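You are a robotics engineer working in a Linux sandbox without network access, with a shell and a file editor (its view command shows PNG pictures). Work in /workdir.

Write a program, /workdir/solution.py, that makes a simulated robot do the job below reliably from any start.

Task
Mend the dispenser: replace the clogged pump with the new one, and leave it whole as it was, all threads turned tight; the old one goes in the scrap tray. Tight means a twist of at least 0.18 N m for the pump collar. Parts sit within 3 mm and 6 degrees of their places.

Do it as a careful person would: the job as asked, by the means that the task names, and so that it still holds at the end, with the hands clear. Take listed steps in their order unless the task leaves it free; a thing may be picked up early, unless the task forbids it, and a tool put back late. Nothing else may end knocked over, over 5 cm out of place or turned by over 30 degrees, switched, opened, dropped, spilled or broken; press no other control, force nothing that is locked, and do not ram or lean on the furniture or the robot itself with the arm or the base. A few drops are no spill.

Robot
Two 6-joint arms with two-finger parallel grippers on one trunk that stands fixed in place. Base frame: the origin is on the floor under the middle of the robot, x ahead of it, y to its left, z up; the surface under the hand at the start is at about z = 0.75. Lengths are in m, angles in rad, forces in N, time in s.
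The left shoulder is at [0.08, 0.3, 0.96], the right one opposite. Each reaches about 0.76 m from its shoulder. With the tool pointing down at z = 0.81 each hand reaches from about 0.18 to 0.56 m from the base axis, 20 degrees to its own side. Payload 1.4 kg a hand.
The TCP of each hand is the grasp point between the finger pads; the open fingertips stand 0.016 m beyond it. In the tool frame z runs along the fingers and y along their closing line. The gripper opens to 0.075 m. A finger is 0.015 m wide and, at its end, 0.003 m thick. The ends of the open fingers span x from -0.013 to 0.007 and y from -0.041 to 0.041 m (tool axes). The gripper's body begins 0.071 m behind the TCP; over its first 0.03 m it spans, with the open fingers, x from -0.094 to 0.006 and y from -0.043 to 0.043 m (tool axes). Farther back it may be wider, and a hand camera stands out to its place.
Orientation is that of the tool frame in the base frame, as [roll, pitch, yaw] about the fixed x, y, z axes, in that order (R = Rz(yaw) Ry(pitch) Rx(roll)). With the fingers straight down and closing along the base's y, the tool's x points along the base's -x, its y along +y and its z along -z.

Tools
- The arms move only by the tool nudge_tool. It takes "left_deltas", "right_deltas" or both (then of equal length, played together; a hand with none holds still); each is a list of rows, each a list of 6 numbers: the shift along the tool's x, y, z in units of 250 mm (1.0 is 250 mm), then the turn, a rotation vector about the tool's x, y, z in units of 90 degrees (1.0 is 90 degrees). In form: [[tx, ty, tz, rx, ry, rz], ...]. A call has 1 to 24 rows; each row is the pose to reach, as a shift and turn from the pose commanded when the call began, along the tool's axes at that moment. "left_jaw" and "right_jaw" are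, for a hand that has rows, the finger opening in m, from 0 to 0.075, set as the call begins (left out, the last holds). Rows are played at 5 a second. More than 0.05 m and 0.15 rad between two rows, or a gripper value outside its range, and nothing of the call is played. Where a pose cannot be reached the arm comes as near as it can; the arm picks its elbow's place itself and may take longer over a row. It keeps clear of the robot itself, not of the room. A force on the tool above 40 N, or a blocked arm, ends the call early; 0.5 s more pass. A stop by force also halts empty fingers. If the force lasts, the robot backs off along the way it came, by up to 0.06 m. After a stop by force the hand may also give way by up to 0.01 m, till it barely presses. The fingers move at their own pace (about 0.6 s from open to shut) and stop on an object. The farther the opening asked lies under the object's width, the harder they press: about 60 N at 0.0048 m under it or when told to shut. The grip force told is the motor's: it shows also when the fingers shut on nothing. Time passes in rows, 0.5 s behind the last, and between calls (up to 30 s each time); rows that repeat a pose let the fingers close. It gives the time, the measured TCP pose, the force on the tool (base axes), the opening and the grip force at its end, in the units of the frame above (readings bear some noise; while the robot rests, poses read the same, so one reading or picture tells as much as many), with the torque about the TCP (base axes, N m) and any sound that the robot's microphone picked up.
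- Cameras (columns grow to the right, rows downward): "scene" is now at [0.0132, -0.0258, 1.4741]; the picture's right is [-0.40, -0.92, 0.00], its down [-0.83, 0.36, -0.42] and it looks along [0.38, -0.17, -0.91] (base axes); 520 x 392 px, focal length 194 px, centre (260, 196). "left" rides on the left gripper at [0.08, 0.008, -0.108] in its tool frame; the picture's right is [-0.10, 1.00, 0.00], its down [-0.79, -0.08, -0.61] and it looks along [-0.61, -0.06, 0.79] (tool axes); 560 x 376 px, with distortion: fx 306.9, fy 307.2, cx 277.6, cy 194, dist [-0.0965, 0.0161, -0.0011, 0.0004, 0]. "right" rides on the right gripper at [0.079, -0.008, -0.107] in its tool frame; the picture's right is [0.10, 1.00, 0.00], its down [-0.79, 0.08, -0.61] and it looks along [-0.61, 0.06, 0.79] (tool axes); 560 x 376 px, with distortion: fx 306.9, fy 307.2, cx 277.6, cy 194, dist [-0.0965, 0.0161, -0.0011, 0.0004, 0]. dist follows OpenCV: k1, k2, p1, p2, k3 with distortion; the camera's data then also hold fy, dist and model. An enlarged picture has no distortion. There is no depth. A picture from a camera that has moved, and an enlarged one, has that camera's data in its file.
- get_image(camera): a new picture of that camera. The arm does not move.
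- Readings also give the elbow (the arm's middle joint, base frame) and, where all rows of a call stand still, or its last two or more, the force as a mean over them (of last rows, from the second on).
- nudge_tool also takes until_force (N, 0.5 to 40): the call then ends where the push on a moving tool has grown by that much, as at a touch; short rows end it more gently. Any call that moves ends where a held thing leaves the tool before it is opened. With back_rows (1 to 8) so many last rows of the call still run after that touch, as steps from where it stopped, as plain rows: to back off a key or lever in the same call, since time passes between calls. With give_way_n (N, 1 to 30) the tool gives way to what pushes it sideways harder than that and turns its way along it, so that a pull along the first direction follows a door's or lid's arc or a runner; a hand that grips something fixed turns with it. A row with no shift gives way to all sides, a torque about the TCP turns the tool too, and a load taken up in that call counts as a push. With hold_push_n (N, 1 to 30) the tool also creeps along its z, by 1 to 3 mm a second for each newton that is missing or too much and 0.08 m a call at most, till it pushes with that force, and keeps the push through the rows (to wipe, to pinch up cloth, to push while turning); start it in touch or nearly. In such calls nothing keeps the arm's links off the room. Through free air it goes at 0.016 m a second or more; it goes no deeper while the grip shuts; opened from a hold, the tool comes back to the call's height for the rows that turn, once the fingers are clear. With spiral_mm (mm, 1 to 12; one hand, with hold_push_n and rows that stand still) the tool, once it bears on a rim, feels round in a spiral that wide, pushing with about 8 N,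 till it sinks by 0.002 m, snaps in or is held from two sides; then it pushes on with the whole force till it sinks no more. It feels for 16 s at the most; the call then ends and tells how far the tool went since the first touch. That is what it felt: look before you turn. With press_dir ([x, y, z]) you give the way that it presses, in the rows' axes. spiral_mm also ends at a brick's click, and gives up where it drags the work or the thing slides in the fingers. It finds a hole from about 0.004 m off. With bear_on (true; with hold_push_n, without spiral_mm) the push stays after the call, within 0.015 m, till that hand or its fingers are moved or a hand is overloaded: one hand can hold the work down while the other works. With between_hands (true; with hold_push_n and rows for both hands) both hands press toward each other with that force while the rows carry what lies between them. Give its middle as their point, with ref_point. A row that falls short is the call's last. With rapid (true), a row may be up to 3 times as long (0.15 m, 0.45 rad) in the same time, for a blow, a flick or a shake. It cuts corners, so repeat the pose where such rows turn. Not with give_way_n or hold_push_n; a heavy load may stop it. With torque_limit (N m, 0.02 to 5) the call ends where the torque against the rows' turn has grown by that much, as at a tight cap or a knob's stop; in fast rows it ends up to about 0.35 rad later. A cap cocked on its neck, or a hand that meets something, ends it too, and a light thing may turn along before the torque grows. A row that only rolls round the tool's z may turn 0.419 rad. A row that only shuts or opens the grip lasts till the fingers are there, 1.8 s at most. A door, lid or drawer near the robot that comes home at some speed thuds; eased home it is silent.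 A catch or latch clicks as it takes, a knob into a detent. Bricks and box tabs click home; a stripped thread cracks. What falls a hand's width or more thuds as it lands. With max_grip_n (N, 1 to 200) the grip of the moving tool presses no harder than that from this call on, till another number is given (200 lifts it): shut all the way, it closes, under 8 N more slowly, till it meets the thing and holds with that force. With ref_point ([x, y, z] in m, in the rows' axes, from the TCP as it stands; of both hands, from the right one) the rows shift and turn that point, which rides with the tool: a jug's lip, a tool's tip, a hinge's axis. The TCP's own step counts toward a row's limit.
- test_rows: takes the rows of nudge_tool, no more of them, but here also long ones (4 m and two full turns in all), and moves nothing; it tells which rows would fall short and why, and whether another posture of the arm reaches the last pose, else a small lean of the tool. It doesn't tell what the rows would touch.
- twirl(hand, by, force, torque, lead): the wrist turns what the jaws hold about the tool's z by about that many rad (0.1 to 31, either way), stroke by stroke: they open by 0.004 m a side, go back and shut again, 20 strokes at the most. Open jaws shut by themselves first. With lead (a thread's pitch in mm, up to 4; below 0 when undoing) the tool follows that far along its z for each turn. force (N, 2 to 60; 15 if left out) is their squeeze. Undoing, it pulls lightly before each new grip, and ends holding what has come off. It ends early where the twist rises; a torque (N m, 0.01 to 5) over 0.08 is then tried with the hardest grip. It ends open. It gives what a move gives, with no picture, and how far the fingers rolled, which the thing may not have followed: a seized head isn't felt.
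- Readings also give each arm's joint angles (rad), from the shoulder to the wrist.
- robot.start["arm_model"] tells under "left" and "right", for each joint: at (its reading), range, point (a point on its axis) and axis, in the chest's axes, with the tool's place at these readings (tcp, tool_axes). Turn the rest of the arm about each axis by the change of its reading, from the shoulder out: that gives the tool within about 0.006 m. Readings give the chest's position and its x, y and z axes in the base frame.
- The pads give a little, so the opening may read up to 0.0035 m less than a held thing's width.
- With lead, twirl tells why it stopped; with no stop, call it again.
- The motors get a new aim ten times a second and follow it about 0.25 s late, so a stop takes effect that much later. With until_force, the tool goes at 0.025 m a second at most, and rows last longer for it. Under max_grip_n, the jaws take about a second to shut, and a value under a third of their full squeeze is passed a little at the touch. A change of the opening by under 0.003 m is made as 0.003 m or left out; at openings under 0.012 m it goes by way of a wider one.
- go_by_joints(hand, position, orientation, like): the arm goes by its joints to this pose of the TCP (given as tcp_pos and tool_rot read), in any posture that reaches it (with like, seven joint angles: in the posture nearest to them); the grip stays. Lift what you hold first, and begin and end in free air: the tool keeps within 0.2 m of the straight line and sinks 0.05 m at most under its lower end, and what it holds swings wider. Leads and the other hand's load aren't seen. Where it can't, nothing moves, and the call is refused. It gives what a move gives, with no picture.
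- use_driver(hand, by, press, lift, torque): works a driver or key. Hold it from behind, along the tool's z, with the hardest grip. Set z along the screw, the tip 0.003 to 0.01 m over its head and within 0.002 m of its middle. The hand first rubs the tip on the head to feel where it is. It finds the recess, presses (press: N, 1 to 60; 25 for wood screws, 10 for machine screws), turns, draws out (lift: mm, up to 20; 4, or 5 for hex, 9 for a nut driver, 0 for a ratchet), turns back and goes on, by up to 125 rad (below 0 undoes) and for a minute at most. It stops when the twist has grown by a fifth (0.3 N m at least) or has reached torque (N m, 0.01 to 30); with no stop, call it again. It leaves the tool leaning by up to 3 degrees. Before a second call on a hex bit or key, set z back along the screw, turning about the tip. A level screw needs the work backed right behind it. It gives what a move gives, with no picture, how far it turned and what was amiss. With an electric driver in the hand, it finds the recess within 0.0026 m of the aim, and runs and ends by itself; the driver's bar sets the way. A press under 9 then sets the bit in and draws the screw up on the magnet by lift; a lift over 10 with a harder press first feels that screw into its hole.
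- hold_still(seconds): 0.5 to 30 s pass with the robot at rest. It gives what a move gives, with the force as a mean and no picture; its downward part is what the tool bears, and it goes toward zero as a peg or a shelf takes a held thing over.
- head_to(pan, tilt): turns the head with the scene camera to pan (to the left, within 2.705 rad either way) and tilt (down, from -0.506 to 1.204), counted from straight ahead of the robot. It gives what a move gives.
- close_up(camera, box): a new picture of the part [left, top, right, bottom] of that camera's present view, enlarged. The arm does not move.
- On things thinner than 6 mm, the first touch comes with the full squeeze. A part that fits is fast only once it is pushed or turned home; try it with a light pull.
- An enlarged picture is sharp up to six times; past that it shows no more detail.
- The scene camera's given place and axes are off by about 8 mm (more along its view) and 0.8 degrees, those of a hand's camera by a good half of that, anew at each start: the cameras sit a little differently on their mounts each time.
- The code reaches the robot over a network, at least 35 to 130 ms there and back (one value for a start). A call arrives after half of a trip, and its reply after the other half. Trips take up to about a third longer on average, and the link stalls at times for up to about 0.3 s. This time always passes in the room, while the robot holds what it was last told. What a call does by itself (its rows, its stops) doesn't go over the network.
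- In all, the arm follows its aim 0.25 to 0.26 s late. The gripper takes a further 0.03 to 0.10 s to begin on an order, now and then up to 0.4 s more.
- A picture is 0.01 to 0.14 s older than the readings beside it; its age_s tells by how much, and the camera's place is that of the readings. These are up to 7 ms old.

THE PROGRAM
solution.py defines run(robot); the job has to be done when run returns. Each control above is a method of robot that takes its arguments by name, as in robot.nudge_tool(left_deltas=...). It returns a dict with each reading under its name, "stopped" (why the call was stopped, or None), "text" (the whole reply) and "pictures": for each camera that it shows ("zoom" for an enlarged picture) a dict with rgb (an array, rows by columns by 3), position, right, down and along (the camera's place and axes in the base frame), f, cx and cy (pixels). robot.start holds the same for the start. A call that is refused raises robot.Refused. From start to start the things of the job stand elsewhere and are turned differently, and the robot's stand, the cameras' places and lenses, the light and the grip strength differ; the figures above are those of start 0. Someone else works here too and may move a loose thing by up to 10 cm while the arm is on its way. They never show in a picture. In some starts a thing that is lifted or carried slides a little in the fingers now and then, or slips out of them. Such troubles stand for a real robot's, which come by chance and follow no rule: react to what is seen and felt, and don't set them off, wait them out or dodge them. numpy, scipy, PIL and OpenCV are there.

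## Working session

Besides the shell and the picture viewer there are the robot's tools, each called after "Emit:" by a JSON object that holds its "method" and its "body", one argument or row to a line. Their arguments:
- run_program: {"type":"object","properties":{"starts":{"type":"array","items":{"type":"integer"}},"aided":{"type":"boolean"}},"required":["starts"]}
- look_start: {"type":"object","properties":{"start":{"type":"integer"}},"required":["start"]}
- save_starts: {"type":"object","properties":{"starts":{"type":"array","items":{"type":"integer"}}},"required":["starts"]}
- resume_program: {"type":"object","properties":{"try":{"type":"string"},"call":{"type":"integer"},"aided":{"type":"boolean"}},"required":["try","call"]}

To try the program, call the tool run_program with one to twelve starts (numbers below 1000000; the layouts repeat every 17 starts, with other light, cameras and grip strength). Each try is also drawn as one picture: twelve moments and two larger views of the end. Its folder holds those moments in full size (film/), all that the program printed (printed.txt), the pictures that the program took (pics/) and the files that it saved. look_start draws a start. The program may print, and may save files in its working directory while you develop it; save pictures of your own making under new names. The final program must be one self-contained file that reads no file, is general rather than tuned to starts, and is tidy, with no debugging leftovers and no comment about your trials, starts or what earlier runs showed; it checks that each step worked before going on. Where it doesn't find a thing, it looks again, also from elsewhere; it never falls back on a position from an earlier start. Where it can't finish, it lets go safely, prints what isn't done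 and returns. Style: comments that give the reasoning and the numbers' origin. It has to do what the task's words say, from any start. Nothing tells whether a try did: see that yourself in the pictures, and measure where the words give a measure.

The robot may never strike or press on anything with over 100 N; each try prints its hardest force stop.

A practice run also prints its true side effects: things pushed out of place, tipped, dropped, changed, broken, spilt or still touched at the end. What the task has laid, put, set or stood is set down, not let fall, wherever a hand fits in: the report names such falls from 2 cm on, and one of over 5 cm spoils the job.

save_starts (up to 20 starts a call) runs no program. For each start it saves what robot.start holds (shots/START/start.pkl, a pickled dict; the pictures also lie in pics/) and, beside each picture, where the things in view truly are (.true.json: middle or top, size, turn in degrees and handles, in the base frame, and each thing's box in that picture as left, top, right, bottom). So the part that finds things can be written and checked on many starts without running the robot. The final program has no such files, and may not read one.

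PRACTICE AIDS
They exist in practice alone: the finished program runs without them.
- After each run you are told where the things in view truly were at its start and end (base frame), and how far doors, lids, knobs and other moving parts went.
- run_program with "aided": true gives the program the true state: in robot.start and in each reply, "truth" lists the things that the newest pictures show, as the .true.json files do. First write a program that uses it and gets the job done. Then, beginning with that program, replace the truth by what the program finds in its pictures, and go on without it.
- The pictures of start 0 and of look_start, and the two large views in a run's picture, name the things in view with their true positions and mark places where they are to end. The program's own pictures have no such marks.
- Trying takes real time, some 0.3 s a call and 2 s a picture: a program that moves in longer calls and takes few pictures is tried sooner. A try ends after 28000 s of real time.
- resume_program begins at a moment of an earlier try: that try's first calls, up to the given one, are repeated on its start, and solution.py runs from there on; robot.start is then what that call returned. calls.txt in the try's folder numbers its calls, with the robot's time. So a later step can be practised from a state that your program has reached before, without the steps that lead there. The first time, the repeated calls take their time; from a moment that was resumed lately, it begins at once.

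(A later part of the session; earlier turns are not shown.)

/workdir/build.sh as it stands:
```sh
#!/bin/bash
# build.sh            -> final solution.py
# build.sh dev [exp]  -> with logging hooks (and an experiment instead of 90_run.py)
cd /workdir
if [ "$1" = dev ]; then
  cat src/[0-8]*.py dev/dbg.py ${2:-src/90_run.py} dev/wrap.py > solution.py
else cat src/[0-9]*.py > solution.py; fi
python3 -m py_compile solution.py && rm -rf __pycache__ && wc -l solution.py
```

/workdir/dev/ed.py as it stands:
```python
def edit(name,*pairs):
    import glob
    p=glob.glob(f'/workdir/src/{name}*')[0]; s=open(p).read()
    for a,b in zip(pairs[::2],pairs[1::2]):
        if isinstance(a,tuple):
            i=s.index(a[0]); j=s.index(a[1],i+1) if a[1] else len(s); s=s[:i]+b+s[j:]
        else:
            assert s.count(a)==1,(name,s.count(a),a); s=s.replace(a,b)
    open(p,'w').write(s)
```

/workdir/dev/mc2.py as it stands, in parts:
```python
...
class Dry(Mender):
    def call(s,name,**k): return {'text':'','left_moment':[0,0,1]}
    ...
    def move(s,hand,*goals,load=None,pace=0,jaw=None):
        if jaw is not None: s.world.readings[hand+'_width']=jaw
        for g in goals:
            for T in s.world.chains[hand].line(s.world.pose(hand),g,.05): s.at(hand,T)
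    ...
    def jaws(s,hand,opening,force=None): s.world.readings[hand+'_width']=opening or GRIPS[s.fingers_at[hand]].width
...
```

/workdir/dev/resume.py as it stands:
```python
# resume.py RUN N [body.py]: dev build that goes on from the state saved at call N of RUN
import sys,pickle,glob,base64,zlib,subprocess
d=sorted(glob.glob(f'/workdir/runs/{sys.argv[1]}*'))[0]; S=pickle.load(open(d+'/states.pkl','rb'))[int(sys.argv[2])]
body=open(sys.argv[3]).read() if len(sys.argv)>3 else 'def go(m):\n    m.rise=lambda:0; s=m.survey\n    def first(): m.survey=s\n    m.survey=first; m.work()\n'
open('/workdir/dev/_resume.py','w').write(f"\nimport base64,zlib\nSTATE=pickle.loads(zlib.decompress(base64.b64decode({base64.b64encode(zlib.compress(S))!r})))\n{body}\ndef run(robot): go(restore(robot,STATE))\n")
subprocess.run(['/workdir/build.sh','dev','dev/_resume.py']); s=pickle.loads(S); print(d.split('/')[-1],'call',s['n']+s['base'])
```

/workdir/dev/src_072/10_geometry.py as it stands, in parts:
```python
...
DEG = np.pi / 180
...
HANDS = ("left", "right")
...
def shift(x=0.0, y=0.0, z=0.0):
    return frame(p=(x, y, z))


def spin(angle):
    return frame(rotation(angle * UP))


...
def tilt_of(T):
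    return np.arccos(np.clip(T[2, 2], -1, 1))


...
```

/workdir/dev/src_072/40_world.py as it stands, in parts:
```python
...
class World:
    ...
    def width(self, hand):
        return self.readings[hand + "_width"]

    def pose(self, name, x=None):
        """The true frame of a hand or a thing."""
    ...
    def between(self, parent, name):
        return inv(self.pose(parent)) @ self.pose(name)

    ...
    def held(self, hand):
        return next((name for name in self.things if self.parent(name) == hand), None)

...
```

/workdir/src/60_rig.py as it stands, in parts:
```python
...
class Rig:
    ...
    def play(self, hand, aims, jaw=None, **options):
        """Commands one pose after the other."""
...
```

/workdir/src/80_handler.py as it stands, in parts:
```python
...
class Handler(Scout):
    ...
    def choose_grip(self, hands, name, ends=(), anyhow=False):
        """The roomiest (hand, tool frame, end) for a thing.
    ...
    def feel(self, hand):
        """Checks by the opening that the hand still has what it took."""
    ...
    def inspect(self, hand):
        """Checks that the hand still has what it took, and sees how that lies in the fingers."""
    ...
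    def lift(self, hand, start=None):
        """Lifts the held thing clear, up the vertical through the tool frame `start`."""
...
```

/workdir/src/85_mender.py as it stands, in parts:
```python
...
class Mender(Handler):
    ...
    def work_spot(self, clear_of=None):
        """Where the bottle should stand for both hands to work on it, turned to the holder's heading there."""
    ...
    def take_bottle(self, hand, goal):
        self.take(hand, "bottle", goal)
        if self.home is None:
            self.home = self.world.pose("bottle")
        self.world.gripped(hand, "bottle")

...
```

```bash
cd /workdir && cat > /tmp/body.py <<'EOF'
def go(m):
    # how weak a squeeze still carries the bottle with the usual grip
    spot=m.work_spot()
    hand,goal,end=m.choose_grip(HANDS,'bottle',[(0,spot@spin(k*np.pi/2)) for k in range(4)])
    m.take_bottle(hand,goal)
    m.lift(hand)
    for f in (25,16,11,8,6,4,3):
        m.jaws(hand,0,f)
        T=m.world.pose(hand)
        m.move(hand,shift(z=.004)@T,T,pace=.004)
        m.call('hold_still',seconds=1)
        m.inspect(hand)
        print(f,m.world.readings[hand+'_grip_force'],m.world.width(hand),np.round(m.world.between(hand,'bottle')[:3,3]*1e3,1),round(tilt_of(m.world.pose('bottle'))/DEG,1))
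EOF
python3 dev/resume.py 074_start171 19 /tmp/body.py
```

```text
2536 solution.py
074_start171 call 19
```

Emit:
{"method": "resume_program", "body": {
  "try": "074_start171",
  "call": 19
}}

```text
start 171: the program ran to its end; ended at 82 s after 42 calls; force stops 0; side effects: disp bottle is still touched; picture: runs/075_start171/film.png
truly, at the start (base frame, m): hand wash dispenser middle [0.407, 0.029, 0.81], turned -51.0 degrees; new pump middle [0.49, 0.33, 0.826], turned -56.0 degrees; pump head middle [0.404, 0.027, 0.904], turned -51.0 degrees; pump collar middle [0.407, 0.029, 0.867], turned -51.0 degrees; dust cover middle [0.407, 0.029, 0.884], turned -51.0 degrees; disp scrap top [0.433, -0.36, 0.754], turned -69.0 degrees; scrap tray middle [0.433, -0.36, 0.759], turned -69.0 degrees; green spares tray middle [0.49, 0.33, 0.793], turned -56.0 degrees; crumpled wet wipe middle [0.694, -0.226, 0.762], its own corners [[0.628, -0.187, 0.778], [0.66, -0.263, 0.753], [0.73, -0.28, 0.77], [0.719, -0.183, 0.753]], 54% lying open; fresh wet wipe middle [0.74, -0.341, 0.76], its own corners [[0.664, -0.322, 0.76], [0.665, -0.36, 0.76], [0.815, -0.36, 0.76], [0.814, -0.322, 0.76]], 65% lying open; pack of wet wipes middle [0.74, -0.342, 0.759]; plastic basket middle [0.773, -0.293, 0.788], turned -90.0 degrees; leaflet middle [0.75, 0.085, 0.883], turned -85.0 degrees; folded wet wipe middle [0.808, -0.22, 0.755], its own corners [[0.775, -0.182, 0.753], [0.774, -0.182, 0.753], [0.775, -0.183, 0.754], [0.776, -0.182, 0.754]], 27% lying open; dish cloth middle [0.643, -0.642, 0.751], its own corners [[0.548, -0.543, 0.751], [0.543, -0.731, 0.751], [0.731, -0.738, 0.751], [0.737, -0.55, 0.751]], 100% lying open
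truly, at the end (base frame, m): hand wash dispenser middle [0.407, 0.029, 0.832], turned -51.0 degrees; new pump middle [0.49, 0.33, 0.826], turned -56.0 degrees; pump head middle [0.404, 0.026, 0.926], turned -51.0 degrees; pump collar middle [0.407, 0.028, 0.889], turned -51.0 degrees; dust cover middle [0.407, 0.028, 0.906], turned -51.0 degrees; clogged pump middle [0.407, 0.029, 0.861], turned -51.0 degrees; disp scrap top [0.433, -0.36, 0.754], turned -69.0 degrees; scrap tray middle [0.433, -0.36, 0.759], turned -69.0 degrees; green spares tray middle [0.49, 0.33, 0.793], turned -56.0 degrees; leaflet middle [0.75, 0.085, 0.883], turned -85.0 degrees; crumpled wet wipe middle [0.694, -0.226, 0.762], its own corners [[0.628, -0.187, 0.778], [0.66, -0.263, 0.753], [0.73, -0.28, 0.77], [0.719, -0.183, 0.753]], 54% lying open
25 23.5 0.0577 [66.9 -0.  57.8] 0.5
16 17.8 0.0577 [67.  -0.  57.8] 0.3
11 12.0 0.0577 [67.  -0.1 57.8] 0.2
8 11.2 0.0577 [67.  -0.1 57.9] 0.3
6 5.9 0.0577 [67.  -0.1 57.9] 0.3
4 6.4 0.0577 [67.1 -0.  57.9] 0.6
3 6.4 0.0577 [67.1 -0.  57.9] 0.3
```

```bash
cd /workdir/dev && cat > /tmp/e.py <<'EOF'
from ed import edit
edit('80', '''    def inspect(self, hand):
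''', '''    def play(self, hand, aims, jaw=None, **options):
        """If the bottle slips, the jaws shut on its cover and would drag it over. So it is felt for every 3 cm."""
        if self.world.held(hand) != "bottle" or jaw is not None:
            return super().play(hand, aims, jaw, **options)
        for first in range(0, len(aims), 2):
            super().play(hand, aims[first:first + 2], **options)
            self.feel(hand)

    def inspect(self, hand):
''')
EOF
PYTHONPATH=.:$PYTHONPATH python3 /tmp/e.py; cd ..; awk 'length>120' src/*.py; grep -n ">> carry_bottle" runs/074_start165/log.txt runs/074_start173/log.txt | cut -c1-90; python3 dev/resume.py 074_start165 $(grep ">> carry_bottle" runs/074_start165/log.txt | sed -n 2p | sed 's/.*@\([0-9]*\).*/\1/')
```

```text
runs/074_start165/log.txt:75:>> carry_bottle  @19 t31
runs/074_start165/log.txt:930:>> carry_bottle  @706 t876
runs/074_start165/log.txt:985:>> carry_bottle  @744 t931
runs/074_start165/log.txt:1174:>> carry_bottle  @902 t1120
runs/074_start173/log.txt:75:>> carry_bottle  @19 t32
runs/074_start173/log.txt:902:>> carry_bottle  @687 t860
2535 solution.py
074_start165 call 706
```

Emit:
{"method": "resume_program", "body": {
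  "try": "074_start165",
  "call": 706
}}

```text
start 165: the program ran to its end; ended at 1252 s after 327 calls; force stops 0; side effects: none; picture: runs/076_start165/film.png
truly, at the start (base frame, m): hand wash dispenser middle [0.417, -0.098, 0.81], turned -54.0 degrees; new pump middle [0.393, 0.188, 0.826], turned -77.0 degrees; pump head middle [0.413, -0.101, 0.904], turned -54.0 degrees; pump collar middle [0.417, -0.098, 0.867], turned -54.0 degrees; dust cover middle [0.417, -0.098, 0.884], turned -54.0 degrees; disp scrap top [0.377, -0.457, 0.754], turned -99.0 degrees; green spares tray middle [0.393, 0.188, 0.793], turned -77.0 degrees; scrap tray middle [0.377, -0.457, 0.759], turned -99.0 degrees; crumpled wet wipe middle [0.594, -0.326, 0.762], its own corners [[0.528, -0.287, 0.778], [0.56, -0.363, 0.753], [0.63, -0.38, 0.77], [0.619, -0.283, 0.753]], 54% lying open; fresh wet wipe middle [0.64, -0.441, 0.76], its own corners [[0.564, -0.422, 0.76], [0.565, -0.46, 0.76], [0.715, -0.46, 0.76], [0.714, -0.422, 0.76]], 65% lying open; pack of wet wipes middle [0.64, -0.442, 0.759]; plastic basket middle [0.673, -0.393, 0.788], turned -90.0 degrees; folded wet wipe middle [0.708, -0.32, 0.755], its own corners [[0.675, -0.282, 0.753], [0.674, -0.282, 0.753], [0.675, -0.283, 0.754], [0.676, -0.282, 0.754]], 27% lying open; leaflet middle [0.646, 0.023, 0.883], turned -90.0 degrees
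truly, at the end (base frame, m): hand wash dispenser middle [0.426, -0.097, 0.81], turned -54.0 degrees; new pump middle [0.427, -0.098, 0.839], turned -73.0 degrees; pump head middle [0.424, -0.1, 0.904], turned -53.0 degrees; pump collar middle [0.426, -0.097, 0.867], turned -48.0 degrees; dust cover middle [0.426, -0.097, 0.884], turned -79.0 degrees; clogged pump middle [0.372, -0.451, 0.764], turned 172.0 degrees; disp scrap top [0.377, -0.457, 0.754], turned -99.0 degrees; scrap tray middle [0.377, -0.457, 0.759], turned -99.0 degrees; green spares tray middle [0.392, 0.189, 0.793], turned -77.0 degrees; crumpled wet wipe middle [0.594, -0.326, 0.762], its own corners [[0.528, -0.287, 0.778], [0.56, -0.363, 0.753], [0.63, -0.38, 0.77], [0.619, -0.283, 0.753]], 54% lying open
truly, parts that move: spray bottle trigger turns from 0 (shut) to 20 (open) degrees: -0 at the start, -0 to -0 on the way, -0 at the end
the right hand was stopped: stopped in row 2 (right hand): the held thing left the tool; the commanded pose is now the measured one; looking again
the dispenser is mended
```

```bash
cd /workdir && grep -B14 -A3 "!!" runs/076_start165/log.txt | cut -c1-200; grep -A22 ">> set_down" runs/076_start165/log.txt | tail -24 | cut -c1-150; grep -c "^seed" /tmp/mc_a.txt /tmp/mc_b.txt; grep -c "is mended" /tmp/mc_a.txt /tmp/mc_b.txt; cat /tmp/mc_a.txt /tmp/mc_b.txt | awk '/^seed/{s=$0;p=0;next} /is mended/||/^   [0-9]+ s/{next} {if(!p){print s;p=1} print "     " $0}' | cut -c1-190 | uniq | head -60
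```

```text
 #16 t895 nudge r 1x[-3.3, 0.8, -1.0, 0.2, -0.3, 0.3]  p [356.9, 60.9, 831.9] F [1.1, 1.0, -2.7] Mz -0.02 w 75.0 g 0 
 #17 t896 nudge r 1x[0.5, 1.5, -0.1, -0.2, 0.1, -0.1]  p [355.1, 62.3, 832.1] F [-0.7, -0.4, 0.6] Mz 0.07 w 75.0 g 0 
 #18 t898 nudge r 1x[0.0, 0.0, 0.0, 0.0, 0.0, 0.0] {'max_grip_n': 40, 'right_jaw': 0.0} p [355.6, 61.5, 832.4] F [-1.3, 0.4, -0.4] Mz -0.02 w 57.9 g 34 
 #19 t899 nudge r 2x[-18.5, 3.0, 1.2, -0.4, -3.2, 1.2]  p [356.2, 61.7, 833.0] F [0.7, 1.6, -0.9] Mz -0.02 w 57.9 g 34 
 #20 t900 nudge r 2x[-18.3, 3.4, 2.2, -0.3, -3.2, 1.2]  p [356.4, 62.9, 834.7] F [-0.9, -1.1, -4.1] Mz -0.02 w 57.9 g 34 
 #21 t901 nudge r 2x[-12.6, 1.0, -5.2, -0.0, -0.0, 0.0]  p [356.6, 62.6, 847.2] F [-0.5, 0.8, -4.5] Mz -0.03 w 57.9 g 34 
 #22 t902 nudge r 2x[-6.3, 0.5, -2.6, -0.0, -0.0, 0.0]  p [356.0, 62.1, 853.3] F [-0.1, 0.2, -5.3] Mz 0.0 w 57.9 g 33 
 #23 t903 nudge r 1x[0.0, 0.0, 0.0, 0.0, 0.0, 0.0]  p [356.0, 62.1, 853.3] F [-0.2, -0.2, -3.8] Mz -0.02 w 57.9 g 34 
 #24 look right x1.0 z2 2 bottle 0.86/48 collar 0.70/8 head 0.20/0 cover 0.97/9 new pump 0.40/0
>> set_down right @24 t903
 #25 t904 nudge r 2x[-0.6, -27.9, -6.0, -0.8, 0.0, -0.6]  p [367.5, 36.0, 852.2] F [0.3, 1.4, -5.1] Mz -0.03 w 57.9 g 34 
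 #26 t905 nudge r 2x[-0.3, -27.8, -6.4, -0.8, 0.0, -0.6]  p [377.4, 10.1, 855.2] F [1.9, 1.7, -6.8] Mz -0.02 w 57.9 g 33 
 #27 t906 nudge r 2x[-0.1, -27.7, -6.8, -0.8, 0.0, -0.6]  p [396.3, -4.2, 880.8] F [-0.5, 0.0, 0.3] Mz 0.12 w 51.0 g 29 stopped in row 2 (right hand): the held thing left the tool; the commanded pose 
>> withdraw  @27 t906
!! TROUBLE the right hand was stopped: stopped in row 2 (right hand): the held thing left the tool; the commanded pose is now the measured one [('carry_home', 1948), ('carry_bottle', 1933), ('set_down
 #28 t908 nudge l 1x[-1.3, 0.2, -0.3, 0.1, -0.2, -0.0]  p [259.5, 419.5, 999.0] F [-0.5, -0.6, -0.6] Mz 0.01 w 66.0 g 0 
 #29 t908 nudge r 1x[0.6, 0.9, -0.4, -0.2, 0.2, -0.2]  p [395.1, -3.5, 880.3] F [-0.2, -0.3, 0.2] Mz -0.03 w 51.0 g 34 
 #30 t909 nudge r 1x[0.0, 0.0, 0.0, 0.0, 0.0, 0.0] {'right_jaw': 0.075} p [395.1, -3.5, 880.3] F [0.2, 0.4, 0.3] Mz -0.01 w 75.0 g 0 
--
>> set_down right @284 t1208
 #285 t1209 nudge r 2x[-0.9, -29.2, -6.0, -1.3, 0.0, -0.8]  p [373.9, 30.2, 851.7] F [1.0, 3.2, -5.5] Mz -0.1 w 57.9 g 33 
 #286 t1210 nudge r 2x[-0.5, -29.0, -6.7, -1.3, 0.0, -0.8]  p [384.7, 2.0, 851.8] F [0.9, 0.8, -5.2] Mz -0.02 w 57.9 g 34 
 #287 t1211 nudge r 2x[-0.1, -28.9, -7.4, -1.3, 0.0, -0.8]  p [394.9, -24.8, 853.3] F [1.9, 2.7, -5.6] Mz -0.06 w 57.9 g 34 
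 #288 t1212 nudge r 2x[0.3, -28.7, -8.0, -1.3, -0.0, -0.8]  p [405.7, -52.5, 853.8] F [0.4, 1.8, -3.3] Mz -0.09 w 57.9 g 33 
 #289 t1213 nudge r 2x[0.7, -28.5, -8.7, -1.3, -0.0, -0.8]  p [417.1, -79.9, 856.3] F [0.7, 0.9, -5.7] Mz -0.05 w 57.9 g 34 
 #290 t1214 nudge r 2x[0.5, -14.1, -4.7, -0.7, -0.0, -0.4]  p [422.6, -93.3, 856.0] F [1.4, 0.7, -5.2] Mz -0.02 w 57.9 g 34 
 #291 t1215 nudge r 1x[0.0, 0.0, 0.0, 0.0, 0.0, 0.0]  p [422.5, -93.3, 856.0] F [-0.1, -0.2, -5.5] Mz -0.02 w 57.9 g 34 
 #292 look right x1.0 z2 0 bottle 0.75/43 collar 0.74/8 head 0.78/3 cover 1.00/10 new pump 0.50/0
 #293 t1216 nudge r 1x[0.0, -0.7, -2.1, -0.1, -0.1, -0.3]  p [421.6, -94.1, 858.6] F [1.9, 0.1, -6.4] Mz -0.01 w 57.9 g 33 
 #294 t1217 nudge r 1x[3.5, -0.7, 1.5, 0.1, 0.2, 0.0]  p [421.8, -94.2, 857.5] F [-2.0, -1.3, -2.3] Mz -0.01 w 57.9 g 34 
 #295 t1218 nudge r 1x[3.5, -0.6, 1.4, 0.1, 0.4, 0.2]  p [421.1, -95.5, 852.1] F [-0.3, -0.6, -3.6] Mz -0.01 w 57.9 g 34 
 #296 t1219 nudge r 2x[3.1, -0.2, 2.9, 0.2, -0.3, -0.2]  p [422.6, -94.7, 848.4] F [0.3, -0.5, -2.9] Mz 0.02 w 57.9 g 34 
 #297 t1220 nudge r 1x[3.7, 0.3, 1.3, -0.1, 0.1, 0.1]  p [423.3, -95.4, 845.6] F [-1.2, 0.1, -5.4] Mz -0.06 w 57.9 g 34 
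 #298 t1220 nudge r 2x[3.8, 1.2, 1.1, -0.1, 0.2, 0.0]  p [421.5, -93.6, 842.1] F [-0.1, -0.4, -3.6] Mz 0.01 w 57.9 g 34 
 #299 t1222 nudge r 2x[3.5, -1.2, 1.4, 0.1, -0.1, 0.0]  p [422.4, -94.5, 838.1] F [-0.1, 0.5, -3.0] Mz -0.01 w 57.9 g 34 
 #300 t1222 nudge r 1x[3.6, -0.1, 1.4, 0.0, -0.1, -0.0]  p [422.6, -94.5, 834.2] F [0.3, 0.2, -2.8] Mz 0.01 w 57.9 g 34 
 #301 t1223 nudge r 1x[3.7, 0.1, 1.2, 0.0, -0.1, -0.0]  p [422.3, -93.7, 831.1] F [0.5, -0.3, -1.9] Mz 0.05 w 57.9 g 33 
 #302 t1224 nudge r 1x[3.8, -0.6, 0.8, -0.1, 0.1, 0.1]  p [423.8, -92.9, 831.2] F [-2.3, -1.6, 1.6] Mz -0.03 w 57.9 g 34 
 #303 t1225 nudge r 2x[4.4, -0.2, -1.0, -0.1, 0.9, 0.3]  p [424.5, -93.9, 831.0] F [-0.1, 0.5, -2.1] Mz -0.01 w 57.9 g 34 
 #304 t1226 nudge r 2x[4.4, 1.0, -0.8, -0.0, 1.0, 0.3]  p [424.8, -94.2, 830.7] F [0.6, 0.1, -1.2] Mz 0.01 w 57.9 g 34 
 #305 t1227 nudge r 2x[4.5, 1.3, -0.8, 0.0, 1.0, 0.3]  p [424.0, -93.0, 830.6] F [-0.1, 0.0, -2.2] Mz -0.01 w 57.9 g 33 
 #306 t1228 nudge r 2x[4.5, -0.1, -0.8, 0.0, 0.8, 0.2]  p [424.0, -93.3, 830.5] F [0.3, 0.0, -1.4] Mz 0.04 w 57.9 g 34 
/tmp/mc_a.txt:60
/tmp/mc_b.txt:60
/tmp/mc_a.txt:58
/tmp/mc_b.txt:60
seed 34 layout 0 {'bottle': (0.294, 0.084, 137), 'spares': (0.407, 0.219, 36), 'scrap': (0.361, -0.345, 92)}
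     there is no room to take the bottle; looking again
        at ['strip', 'take_off', 'steady', 'carry_to', 'carry_bottle', 'choose_grip', 'best']
     there is no room to take the bottle; looking again
        at ['strip', 'take_off', 'steady', 'carry_to', 'carry_bottle', 'choose_grip', 'best']
     there is no room to take the bottle; looking again
        at ['strip', 'take_off', 'steady', 'carry_to', 'carry_bottle', 'choose_grip', 'best']
     there is no room to take the bottle; looking again
        at ['strip', 'take_off', 'steady', 'carry_to', 'carry_bottle', 'choose_grip', 'best']
     not done: the new pump is not fitted; the collar is not fitted; the head is not fitted; the cover is not fitted; the old pump was not seen in the scrap tray
seed 59 layout 8 {'bottle': (0.294, 0.11, -141), 'spares': (0.393, 0.25, 1), 'scrap': (0.356, -0.357, 114)}
     there is no room to take the bottle; looking again
        at ['strip', 'take_off', 'steady', 'carry_to', 'carry_bottle', 'choose_grip', 'best']
     there is no room to take the bottle; looking again
        at ['strip', 'take_off', 'steady', 'carry_to', 'carry_bottle', 'choose_grip', 'best']
     there is no room to take the bottle; looking again
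        at ['strip', 'take_off', 'steady', 'carry_to', 'carry_bottle', 'choose_grip', 'best']
     there is no room to take the bottle; looking again
        at ['strip', 'take_off', 'steady', 'carry_to', 'carry_bottle', 'choose_grip', 'best']
     not done: the new pump is not fitted; the collar is not fitted; the head is not fitted; the cover is not fitted; the old pump was not seen in the scrap tray
```

```bash
cd /workdir; ls; wc -l src/*.py; cat build.sh; cat src/80_handler.py
```

```text
build.sh
dev
m.png
m2.png
mont.py
pics
runs
shots
solution.py
src
start0
   195 src/10_geometry.py
   185 src/20_shapes.py
   297 src/30_vision.py
   261 src/40_world.py
   197 src/50_space.py
   119 src/60_rig.py
   175 src/70_scout.py
   278 src/80_handler.py
   705 src/85_mender.py
     4 src/90_run.py
  2416 total
#!/bin/bash
# build.sh            -> final solution.py
# build.sh dev [exp]  -> with logging hooks (and an experiment instead of 90_run.py)
cd /workdir
if [ "$1" = dev ]; then
  cat src/[0-8]*.py dev/dbg.py ${2:-src/90_run.py} dev/wrap.py > solution.py
else cat src/[0-9]*.py > solution.py; fi
python3 -m py_compile solution.py && rm -rf __pycache__ && wc -l solution.py


# ----------------------------------------------------------------- handler

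# The jaws' opening on the way in and out, what they read on the thing (m), and their squeeze (N).
Grip = namedtuple("Grip", "opening width force")
GRIPS = {"bottle": Grip(0.075, 0.0575, 40), "cover": Grip(0.066, 0.052, 30), "head": Grip(0.04, 0.021, 25),
         "collar": Grip(0.048, 0.037, 45), "old pump": Grip(0.024, 0.007, 15), "new pump": Grip(0.024, 0.007, 15)}
BOTTLE_WEIGHT = 4.5  # N; the parts weigh next to nothing
FLAT = 76  # degrees that a hand can lean on the bottle, with its camera about 1 cm over the table


def grip_frame(name, T, heading, lean):
    """The tool frame for taking a thing that rests at T. The fingertips reach 16 mm past the TCP."""
    if tumbled(T):  # with the fingertips 6 mm past its axis; the head below its nozzle, a pump by its stem
        up = {"cover": 50, "collar": 9, "head": 4}.get(name, 127)
        return back(tool(apply(T, up * MM * UP), heading, lean), 0.01)
    if name == "bottle":  # high enough for the camera to clear the table, and the fingers' rack the cover by 8 mm
        up, short = 77 + 0.5 * (FLAT - lean / DEG), 12.3 + 0.15 * (FLAT - lean / DEG)
    elif "pump" in name:  # by the stem, with the fingers' lowest corner 3 mm over the boss
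        up, short = 118 + 16 * np.cos(lean) + 6 * np.sin(lean), 6.4 * np.sin(lean)
    else:  # the small parts as low as leaves 4 mm under the fingertips
        up, short = 72 if name == "cover" else 20, 0.25 * max(lean / DEG - 22, 0)
    return tool(apply(T, up * MM * UP) - short * MM * toward(heading), heading, lean)


def ways_to_right(name, T, anyhow):
    """As ways_to_take, for a part that lies on its side or stands on its top.

    Close to the table the hand can lean from -35 to 48 degrees, so one carry tips a part by nearly a right angle."""
    along = bearing(T[:3, 2])  # where its top points
    if tilt_of(T) > 135 * DEG:
        headings = np.arange(0, 360, 15) * DEG
        useful = [(heading, lean) for heading in headings for lean in (48, -35)]
    else:
        headings = along, along + np.pi
        # A pump is then held as if it had been taken from the side. Leaning back, a finger would meet the nozzle.
        leans_back = {"old pump": (-14, -22), "new pump": (-30, -22), "head": ()}.get(name, (-35, -28))
        useful = [(along, lean) for lean in leans_back]
        useful += [(along + np.pi, lean) for lean in (48, 42) if "pump" not in name]
    ways = [(0, way) for way in useful if anyhow or "pump" in name]
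    ways += [(ROOMY + abs(lean) * 0.1 * MM, (heading, lean)) for heading in headings for lean in range(-24, 49, 12)
             if anyhow and (lean >= 0 or name != "head")]
    return [(cost, heading, lean * DEG) for cost, (heading, lean) in ways]


def ways_to_take(name, T, anyhow):
    """(cost, heading, lean) of the grips on a thing that rests at T.

    anyhow: also those that serve only to set a part down again, in a better place or attitude."""
    if tumbled(T):
        return ways_to_right(name, T, anyhow)
    round_about = [(0, heading * DEG) for heading in range(0, 360, 15)]
    if name == "bottle":  # by its flat sides
        headings, leans = [(0, yaw_of(T) + k * np.pi / 2) for k in range(4)], (FLAT, 67, 58)
    elif name == "head":  # with the nozzle between the fingers
        # Toward the camera it stands clear of them; the other way it has room only within 15 degrees.
        headings = [(abs(off) * 0.15 * MM, yaw_of(T) + (end + off) * DEG)
                    for end, offs in ((90, range(-36, 37, 12)), (-90, (-12, 0, 12))) for off in offs]
        leans = 12, 22, 0
    else:
        # At 12 degrees an upright push runs through the wrist, so the soft joints don't tilt the hand.
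        # The collar is taken square for the wrist to roll it, the old pump from the side to be laid down.
        headings = round_about
        leans = {"cover": (12, 22), "collar": (0, 8), "old pump": (70, 62), "new pump": (20, 30, 40, 50)}[name]
    if anyhow:
        leans = 12, 24, 0, 36, -12, 46, -24
    return [(cost + k * 3 * MM, heading, lean * DEG) for cost, heading in headings for k, lean in enumerate(leans)]


class Handler(Scout):
    """Takes things, carries them and sets them down."""

    def __init__(self, robot):
        super().__init__(robot)
        self.fingers_at = dict.fromkeys(HANDS)  # the thing that is between a hand's fingers, gripped or not

    def rest(self, hand):
        """To the side and up, where the hand hides nothing of the table from the scene camera."""
        side = 1 if hand == "left" else -1
        if self.fingers_at[hand] and self.world.held(hand) in (None, "bottle"):
            raise Trouble(f"the {hand} hand is not clear of the {self.fingers_at[hand]}")
        # With a part in it, the hand stays over the table.
        options = [(0.1 * (x + y), tool([0.26 + x, (0.42 - y) * side, 1.0], 30 * DEG * side, 25 * DEG))
                   for x in (0, 0.04, 0.08) for y in (0, 0.04, 0.08)]
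        inland = lambda T: min(self.space.read_map(self.space.to_edge, T[:3, 3]) - 0.03, ROOMY)
        self.travel(hand, best(options, inland) if self.world.held(hand) else options[0][1])
        self.feel(hand)

    def awkward(self, hand, T):
        """A small cost for headings that take the wrist from its middle."""
        return 2 * MM * abs(wrap(angles_of(T)[0] - self.world.chains[hand].ahead(T[:3, 3])))

    def company(self, name):
        """The things that the fingers may come close to for a grip on this one."""
        return self.world.family(self.world.root(name)) + ["scrap"] * (name == "old pump")

    def grip_room(self, hand, name, goal, lift=0.02, skip=()):
        """The room for going in to a grip, for lifting from there, and for the camera to see it."""
        frames, skip = [goal, back(goal, 0.035), shift(z=lift) @ goal], [*skip, *self.company(name)]
        room = self.space.sight(hand, goal, skip) + 5 * MM
        if name == "bottle":  # far out, the arm can't be wound up enough to lift it
            room = min(room, self.WIND_UP - BOTTLE_WEIGHT * self.world.chains[hand].softness(frames[2]))
        return room if room < 0 else min(room, self.space.room(hand, frames, GRIPS[name].opening, skip))

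    def choose_grip(self, hands, name, ends=(), anyhow=False):
        """The roomiest (hand, tool frame, end) for a thing.

        ends: (cost, frame) pairs; the grip must also serve with the thing at one of these."""
        T, lift, options = self.world.pose(name), max(self.way_up(name), 0.02), []
        for hand in (hand for hand in hands if not self.world.held(hand)):
            for cost, heading, lean in ways_to_take(name, T, anyhow):
                goal = grip_frame(name, T, heading, lean)
                options += [(cost + more + self.awkward(hand, goal) + self.awkward(hand, end @ inv(T) @ goal),
                             (hand, goal, end)) for more, end in ends or [(0, T)]]

        def worth(option):
            hand, goal, end = option
            room = self.grip_room(hand, name, goal, lift)
            return min(room, self.grip_room(hand, name, end @ inv(T) @ goal)) if ends and room > 0 else room

        return best(options, worth, 0, f"there is no room to take the {name}")

    def stance(self, hand, goal, opening, distance):
        """A frame about so far before a grip, from which the camera sees the thing."""
        heading, lean, _ = angles_of(goal)
        options = [(abs(more) * 0.15 * MM + 0.02 * abs(1 - part),
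                    back(tool(goal[:3, 3], heading, lean + more * DEG), part * distance))
                   for more in (0, -12, 12, -24, 24, -36) for part in (1, 0.75, 2)]
        return best(options, lambda T: self.space.room(hand, [T], opening), -3 * MM, f"the {hand} hand has no way in")

    def approach(self, hand, name, goal):
        self.travel(hand, self.stance(hand, goal, GRIPS[name].opening, 0.1), jaw=GRIPS[name].opening)
        fit, T = self.must_see(hand, name, margin=0.035), self.world.pose(name)
        if name == "bottle" and fit.share[name] < 0.75:  # the label's edges may have been taken for its corners
            turned = self.choose(hand, name, [(fit.view, None, F, doubt(12, 1, 0.5, 8)) for F in square_turns(T)])
            if turned is not None:
                self.world.rests(name, standing(T[:3, 3]))
                if abs(yaw_of(inv(T) @ turned)) > 20 * DEG:
                    raise Trouble("the bottle is not turned as it seemed")

    def take(self, hand, name, goal):
        """Shuts the jaws on a thing, going in by stages and looking at each."""
        world, grip = self.world, GRIPS[name]
        on_it = inv(world.pose(name)) @ goal
        goal = lambda: world.pose(name) @ on_it

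        def check_room():
            """The goal follows the thing, which may have been moved to a tighter place."""
            if self.space.room(hand, [goal()], grip.opening, self.company(name)) < -3 * MM:
                raise Trouble(f"there is no room at the {name}")

        if norm(world.place(hand) - goal()[:3, 3]) > 0.075:
            self.approach(hand, name, goal())
        self.travel(hand, self.stance(hand, goal(), grip.opening, 0.045), jaw=grip.opening, pace=0.015)
        self.must_see(hand, name)
        check_room()
        self.move(hand, back(goal(), 0.03), pace=0.01)
        self.see(hand, name, around=world.skin(name))
        self.settle(hand, back(goal(), 0.028), 1.5 * MM)
        check_room()
        self.fingers_at[hand] = name
        for way in (0.02, 0.01, 0):  # in one go, friction would lead it up to 5 mm aside
            self.move(hand, back(goal(), way), pace=0.005)
        self.see(hand, name, around=world.skin(name))
        self.settle(hand, goal())
        self.jaws(hand, 0, grip.force)
        if "pump" in name and world.width(hand) > grip.width + 2.5 * MM:
            # A finger's corner is on the boss, which is 5 mm thicker than the stem. The stem has length to spare.
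            self.jaws(hand, grip.opening)
            on_it = shift(z=4 * MM) @ on_it
            self.move(hand, goal())
            self.settle(hand, goal())
            self.jaws(hand, 0, grip.force)
        self.check_grip(hand, name)

    def check_grip(self, hand, name):
        if abs(self.world.width(hand) - GRIPS[name].width) > 2.5 * MM:
            raise Trouble(f"the jaws read {self.world.width(hand) / MM:.0f} mm on the {name}")

    def weight(self, hand):
        return -BOTTLE_WEIGHT * UP * (self.world.held(hand) == "bottle")

    def feel(self, hand):
        """Checks by the opening that the hand still has what it took."""
        name = self.world.held(hand)
        if name and self.world.width(hand) < GRIPS[name].width - 3.5 * MM:
            self.world.rehang(name, None)
            self.astray.add(name)
            self.fallen.add(name)
            raise Trouble(f"the {name} slipped out of the {hand} hand")

    def play(self, hand, aims, jaw=None, **options):
        """If the bottle slips, the jaws shut on its cover and would drag it over. So it is felt for every 3 cm."""
        if self.world.held(hand) != "bottle" or jaw is not None:
            return super().play(hand, aims, jaw, **options)
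        for first in range(0, len(aims), 2):
            super().play(hand, aims[first:first + 2], **options)
            self.feel(hand)

    def inspect(self, hand):
        """Checks that the hand still has what it took, and sees how that lies in the fingers."""
        self.feel(hand)
        world, name = self.world, self.world.held(hand)
        fit = self.see(hand, name)
        if not fit or fit.found < self.SURE:  # it may have swung between the pads
            view, T = self.picture(hand, world.skin(name), 0.04), world.between(hand, name)
            swung = [(view, hand, tip(angle * DEG) @ T, doubt(3, 3, 6, 2)) for angle in range(-90, 91, 15) if angle]
            if self.choose(hand, name, swung, self.SURE) is None and not fit:
                self.must_see(hand, name)

    def holding(self, hand, T):
        """The tool frame that brings what the hand holds to T."""
        return T @ inv(self.world.between(hand, self.world.held(hand)))

    def facing(self, hand, T, heading):
        """T turned about the upright so that, with the held thing there, the hand has this heading."""
        turn = heading - angles_of(self.holding(hand, T))[0]
        return frame(rotation(turn * UP) @ T[:3, :3], T[:3, 3])

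    def way_up(self, name):
        """How far a thing has to rise to be clear of what it sits in or on."""
        world = self.world
        own, others = world.skin(name), world.skin(*set(world.things) - set(world.family(name)))
        foot = own[own[:, 2].argmin()]
        near = norm(others[:, :2] - world.place(name)[:2]) < norm(own[:, :2] - world.place(name)[:2]).max() + 5 * MM
        return others[near, 2].max(initial=0) + 0.012 - foot[2]

    def lift(self, hand, start=None):
        """Lifts the held thing clear, up the vertical through the tool frame `start`."""
        name, now = self.world.held(hand), self.world.pose(hand)
        start = now if start is None else shift(z=now[2, 3] - start[2, 3]) @ start
        self.move(hand, start, shift(z=max(self.way_up(name), 0.02)) @ start, load=self.weight(hand), pace=0.01)
        self.inspect(hand)
        for _ in range(3):  # the soft joints stop up to 1 cm short, and the thing may have slid in the fingers
            if self.way_up(name) > 3 * MM:
                self.move(hand, shift(z=self.way_up(name)) @ self.world.pose(hand), pace=0.01)

    def bring(self, hand, T, pace=0.03):
        """Carries the held thing to T."""
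        self.travel(hand, self.holding(hand, T), load=self.weight(hand), pace=pace)
        self.inspect(hand)
        self.settle(hand, self.holding(hand, T), 2 * MM)

    def open(self, hand, onto=None, load=FREE):
        """Unwinds the soft joints first, or the hand would spring as it lets go. onto: what gets the held thing."""
        with suppress(Trouble):
            self.bear(hand, load)
            if self.world.held(hand) == "bottle":
                # Let go on an edge or from a hard squeeze it rocks, which swings the loose head.
                self.jaws(hand, 0, 3)
                self.bear(hand, BOTTLE_WEIGHT * UP)
                self.bear(hand, load)
        if self.world.held(hand):
            self.world.rehang(self.world.held(hand), onto)
        self.jaws(hand, GRIPS[self.fingers_at[hand]].opening)
        self.world.loosen(hand + " rest", doubt(1, 1, 0.4, 0.4))

    def back_off(self, hand):
        self.edge_to(hand, back(self.world.pose(hand), 0.04), self.company(self.fingers_at[hand]))
        self.fingers_at[hand] = None

    def set_down(self, hand, T, settled=None):
        """Sets the held thing on the table at T. settled: the frame that it then tips into, if it does."""
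        world, name = self.world, self.world.held(hand)
        self.bring(hand, shift(z=0.025 if name == "bottle" else 0.015) @ T, pace=0.015 if name == "bottle" else 0.03)
        slack = 0.004 + 3 * world.height_doubt(name)
        if abs(self.lower(hand, self.holding(hand, T), slack + 0.004)) > slack:
            self.space.bumps.append(T[:3, 3])
            raise Trouble(f"the {name} does not rest on the table")
        self.feel(hand)
        self.open(hand)
        if settled is not None:
            world.rehang(name, None, inv(T) @ settled)
        world.rests(name, T if settled is None else settled)
        self.see(hand, name)
        self.back_off(hand)
        self.must_see(hand, name)
```

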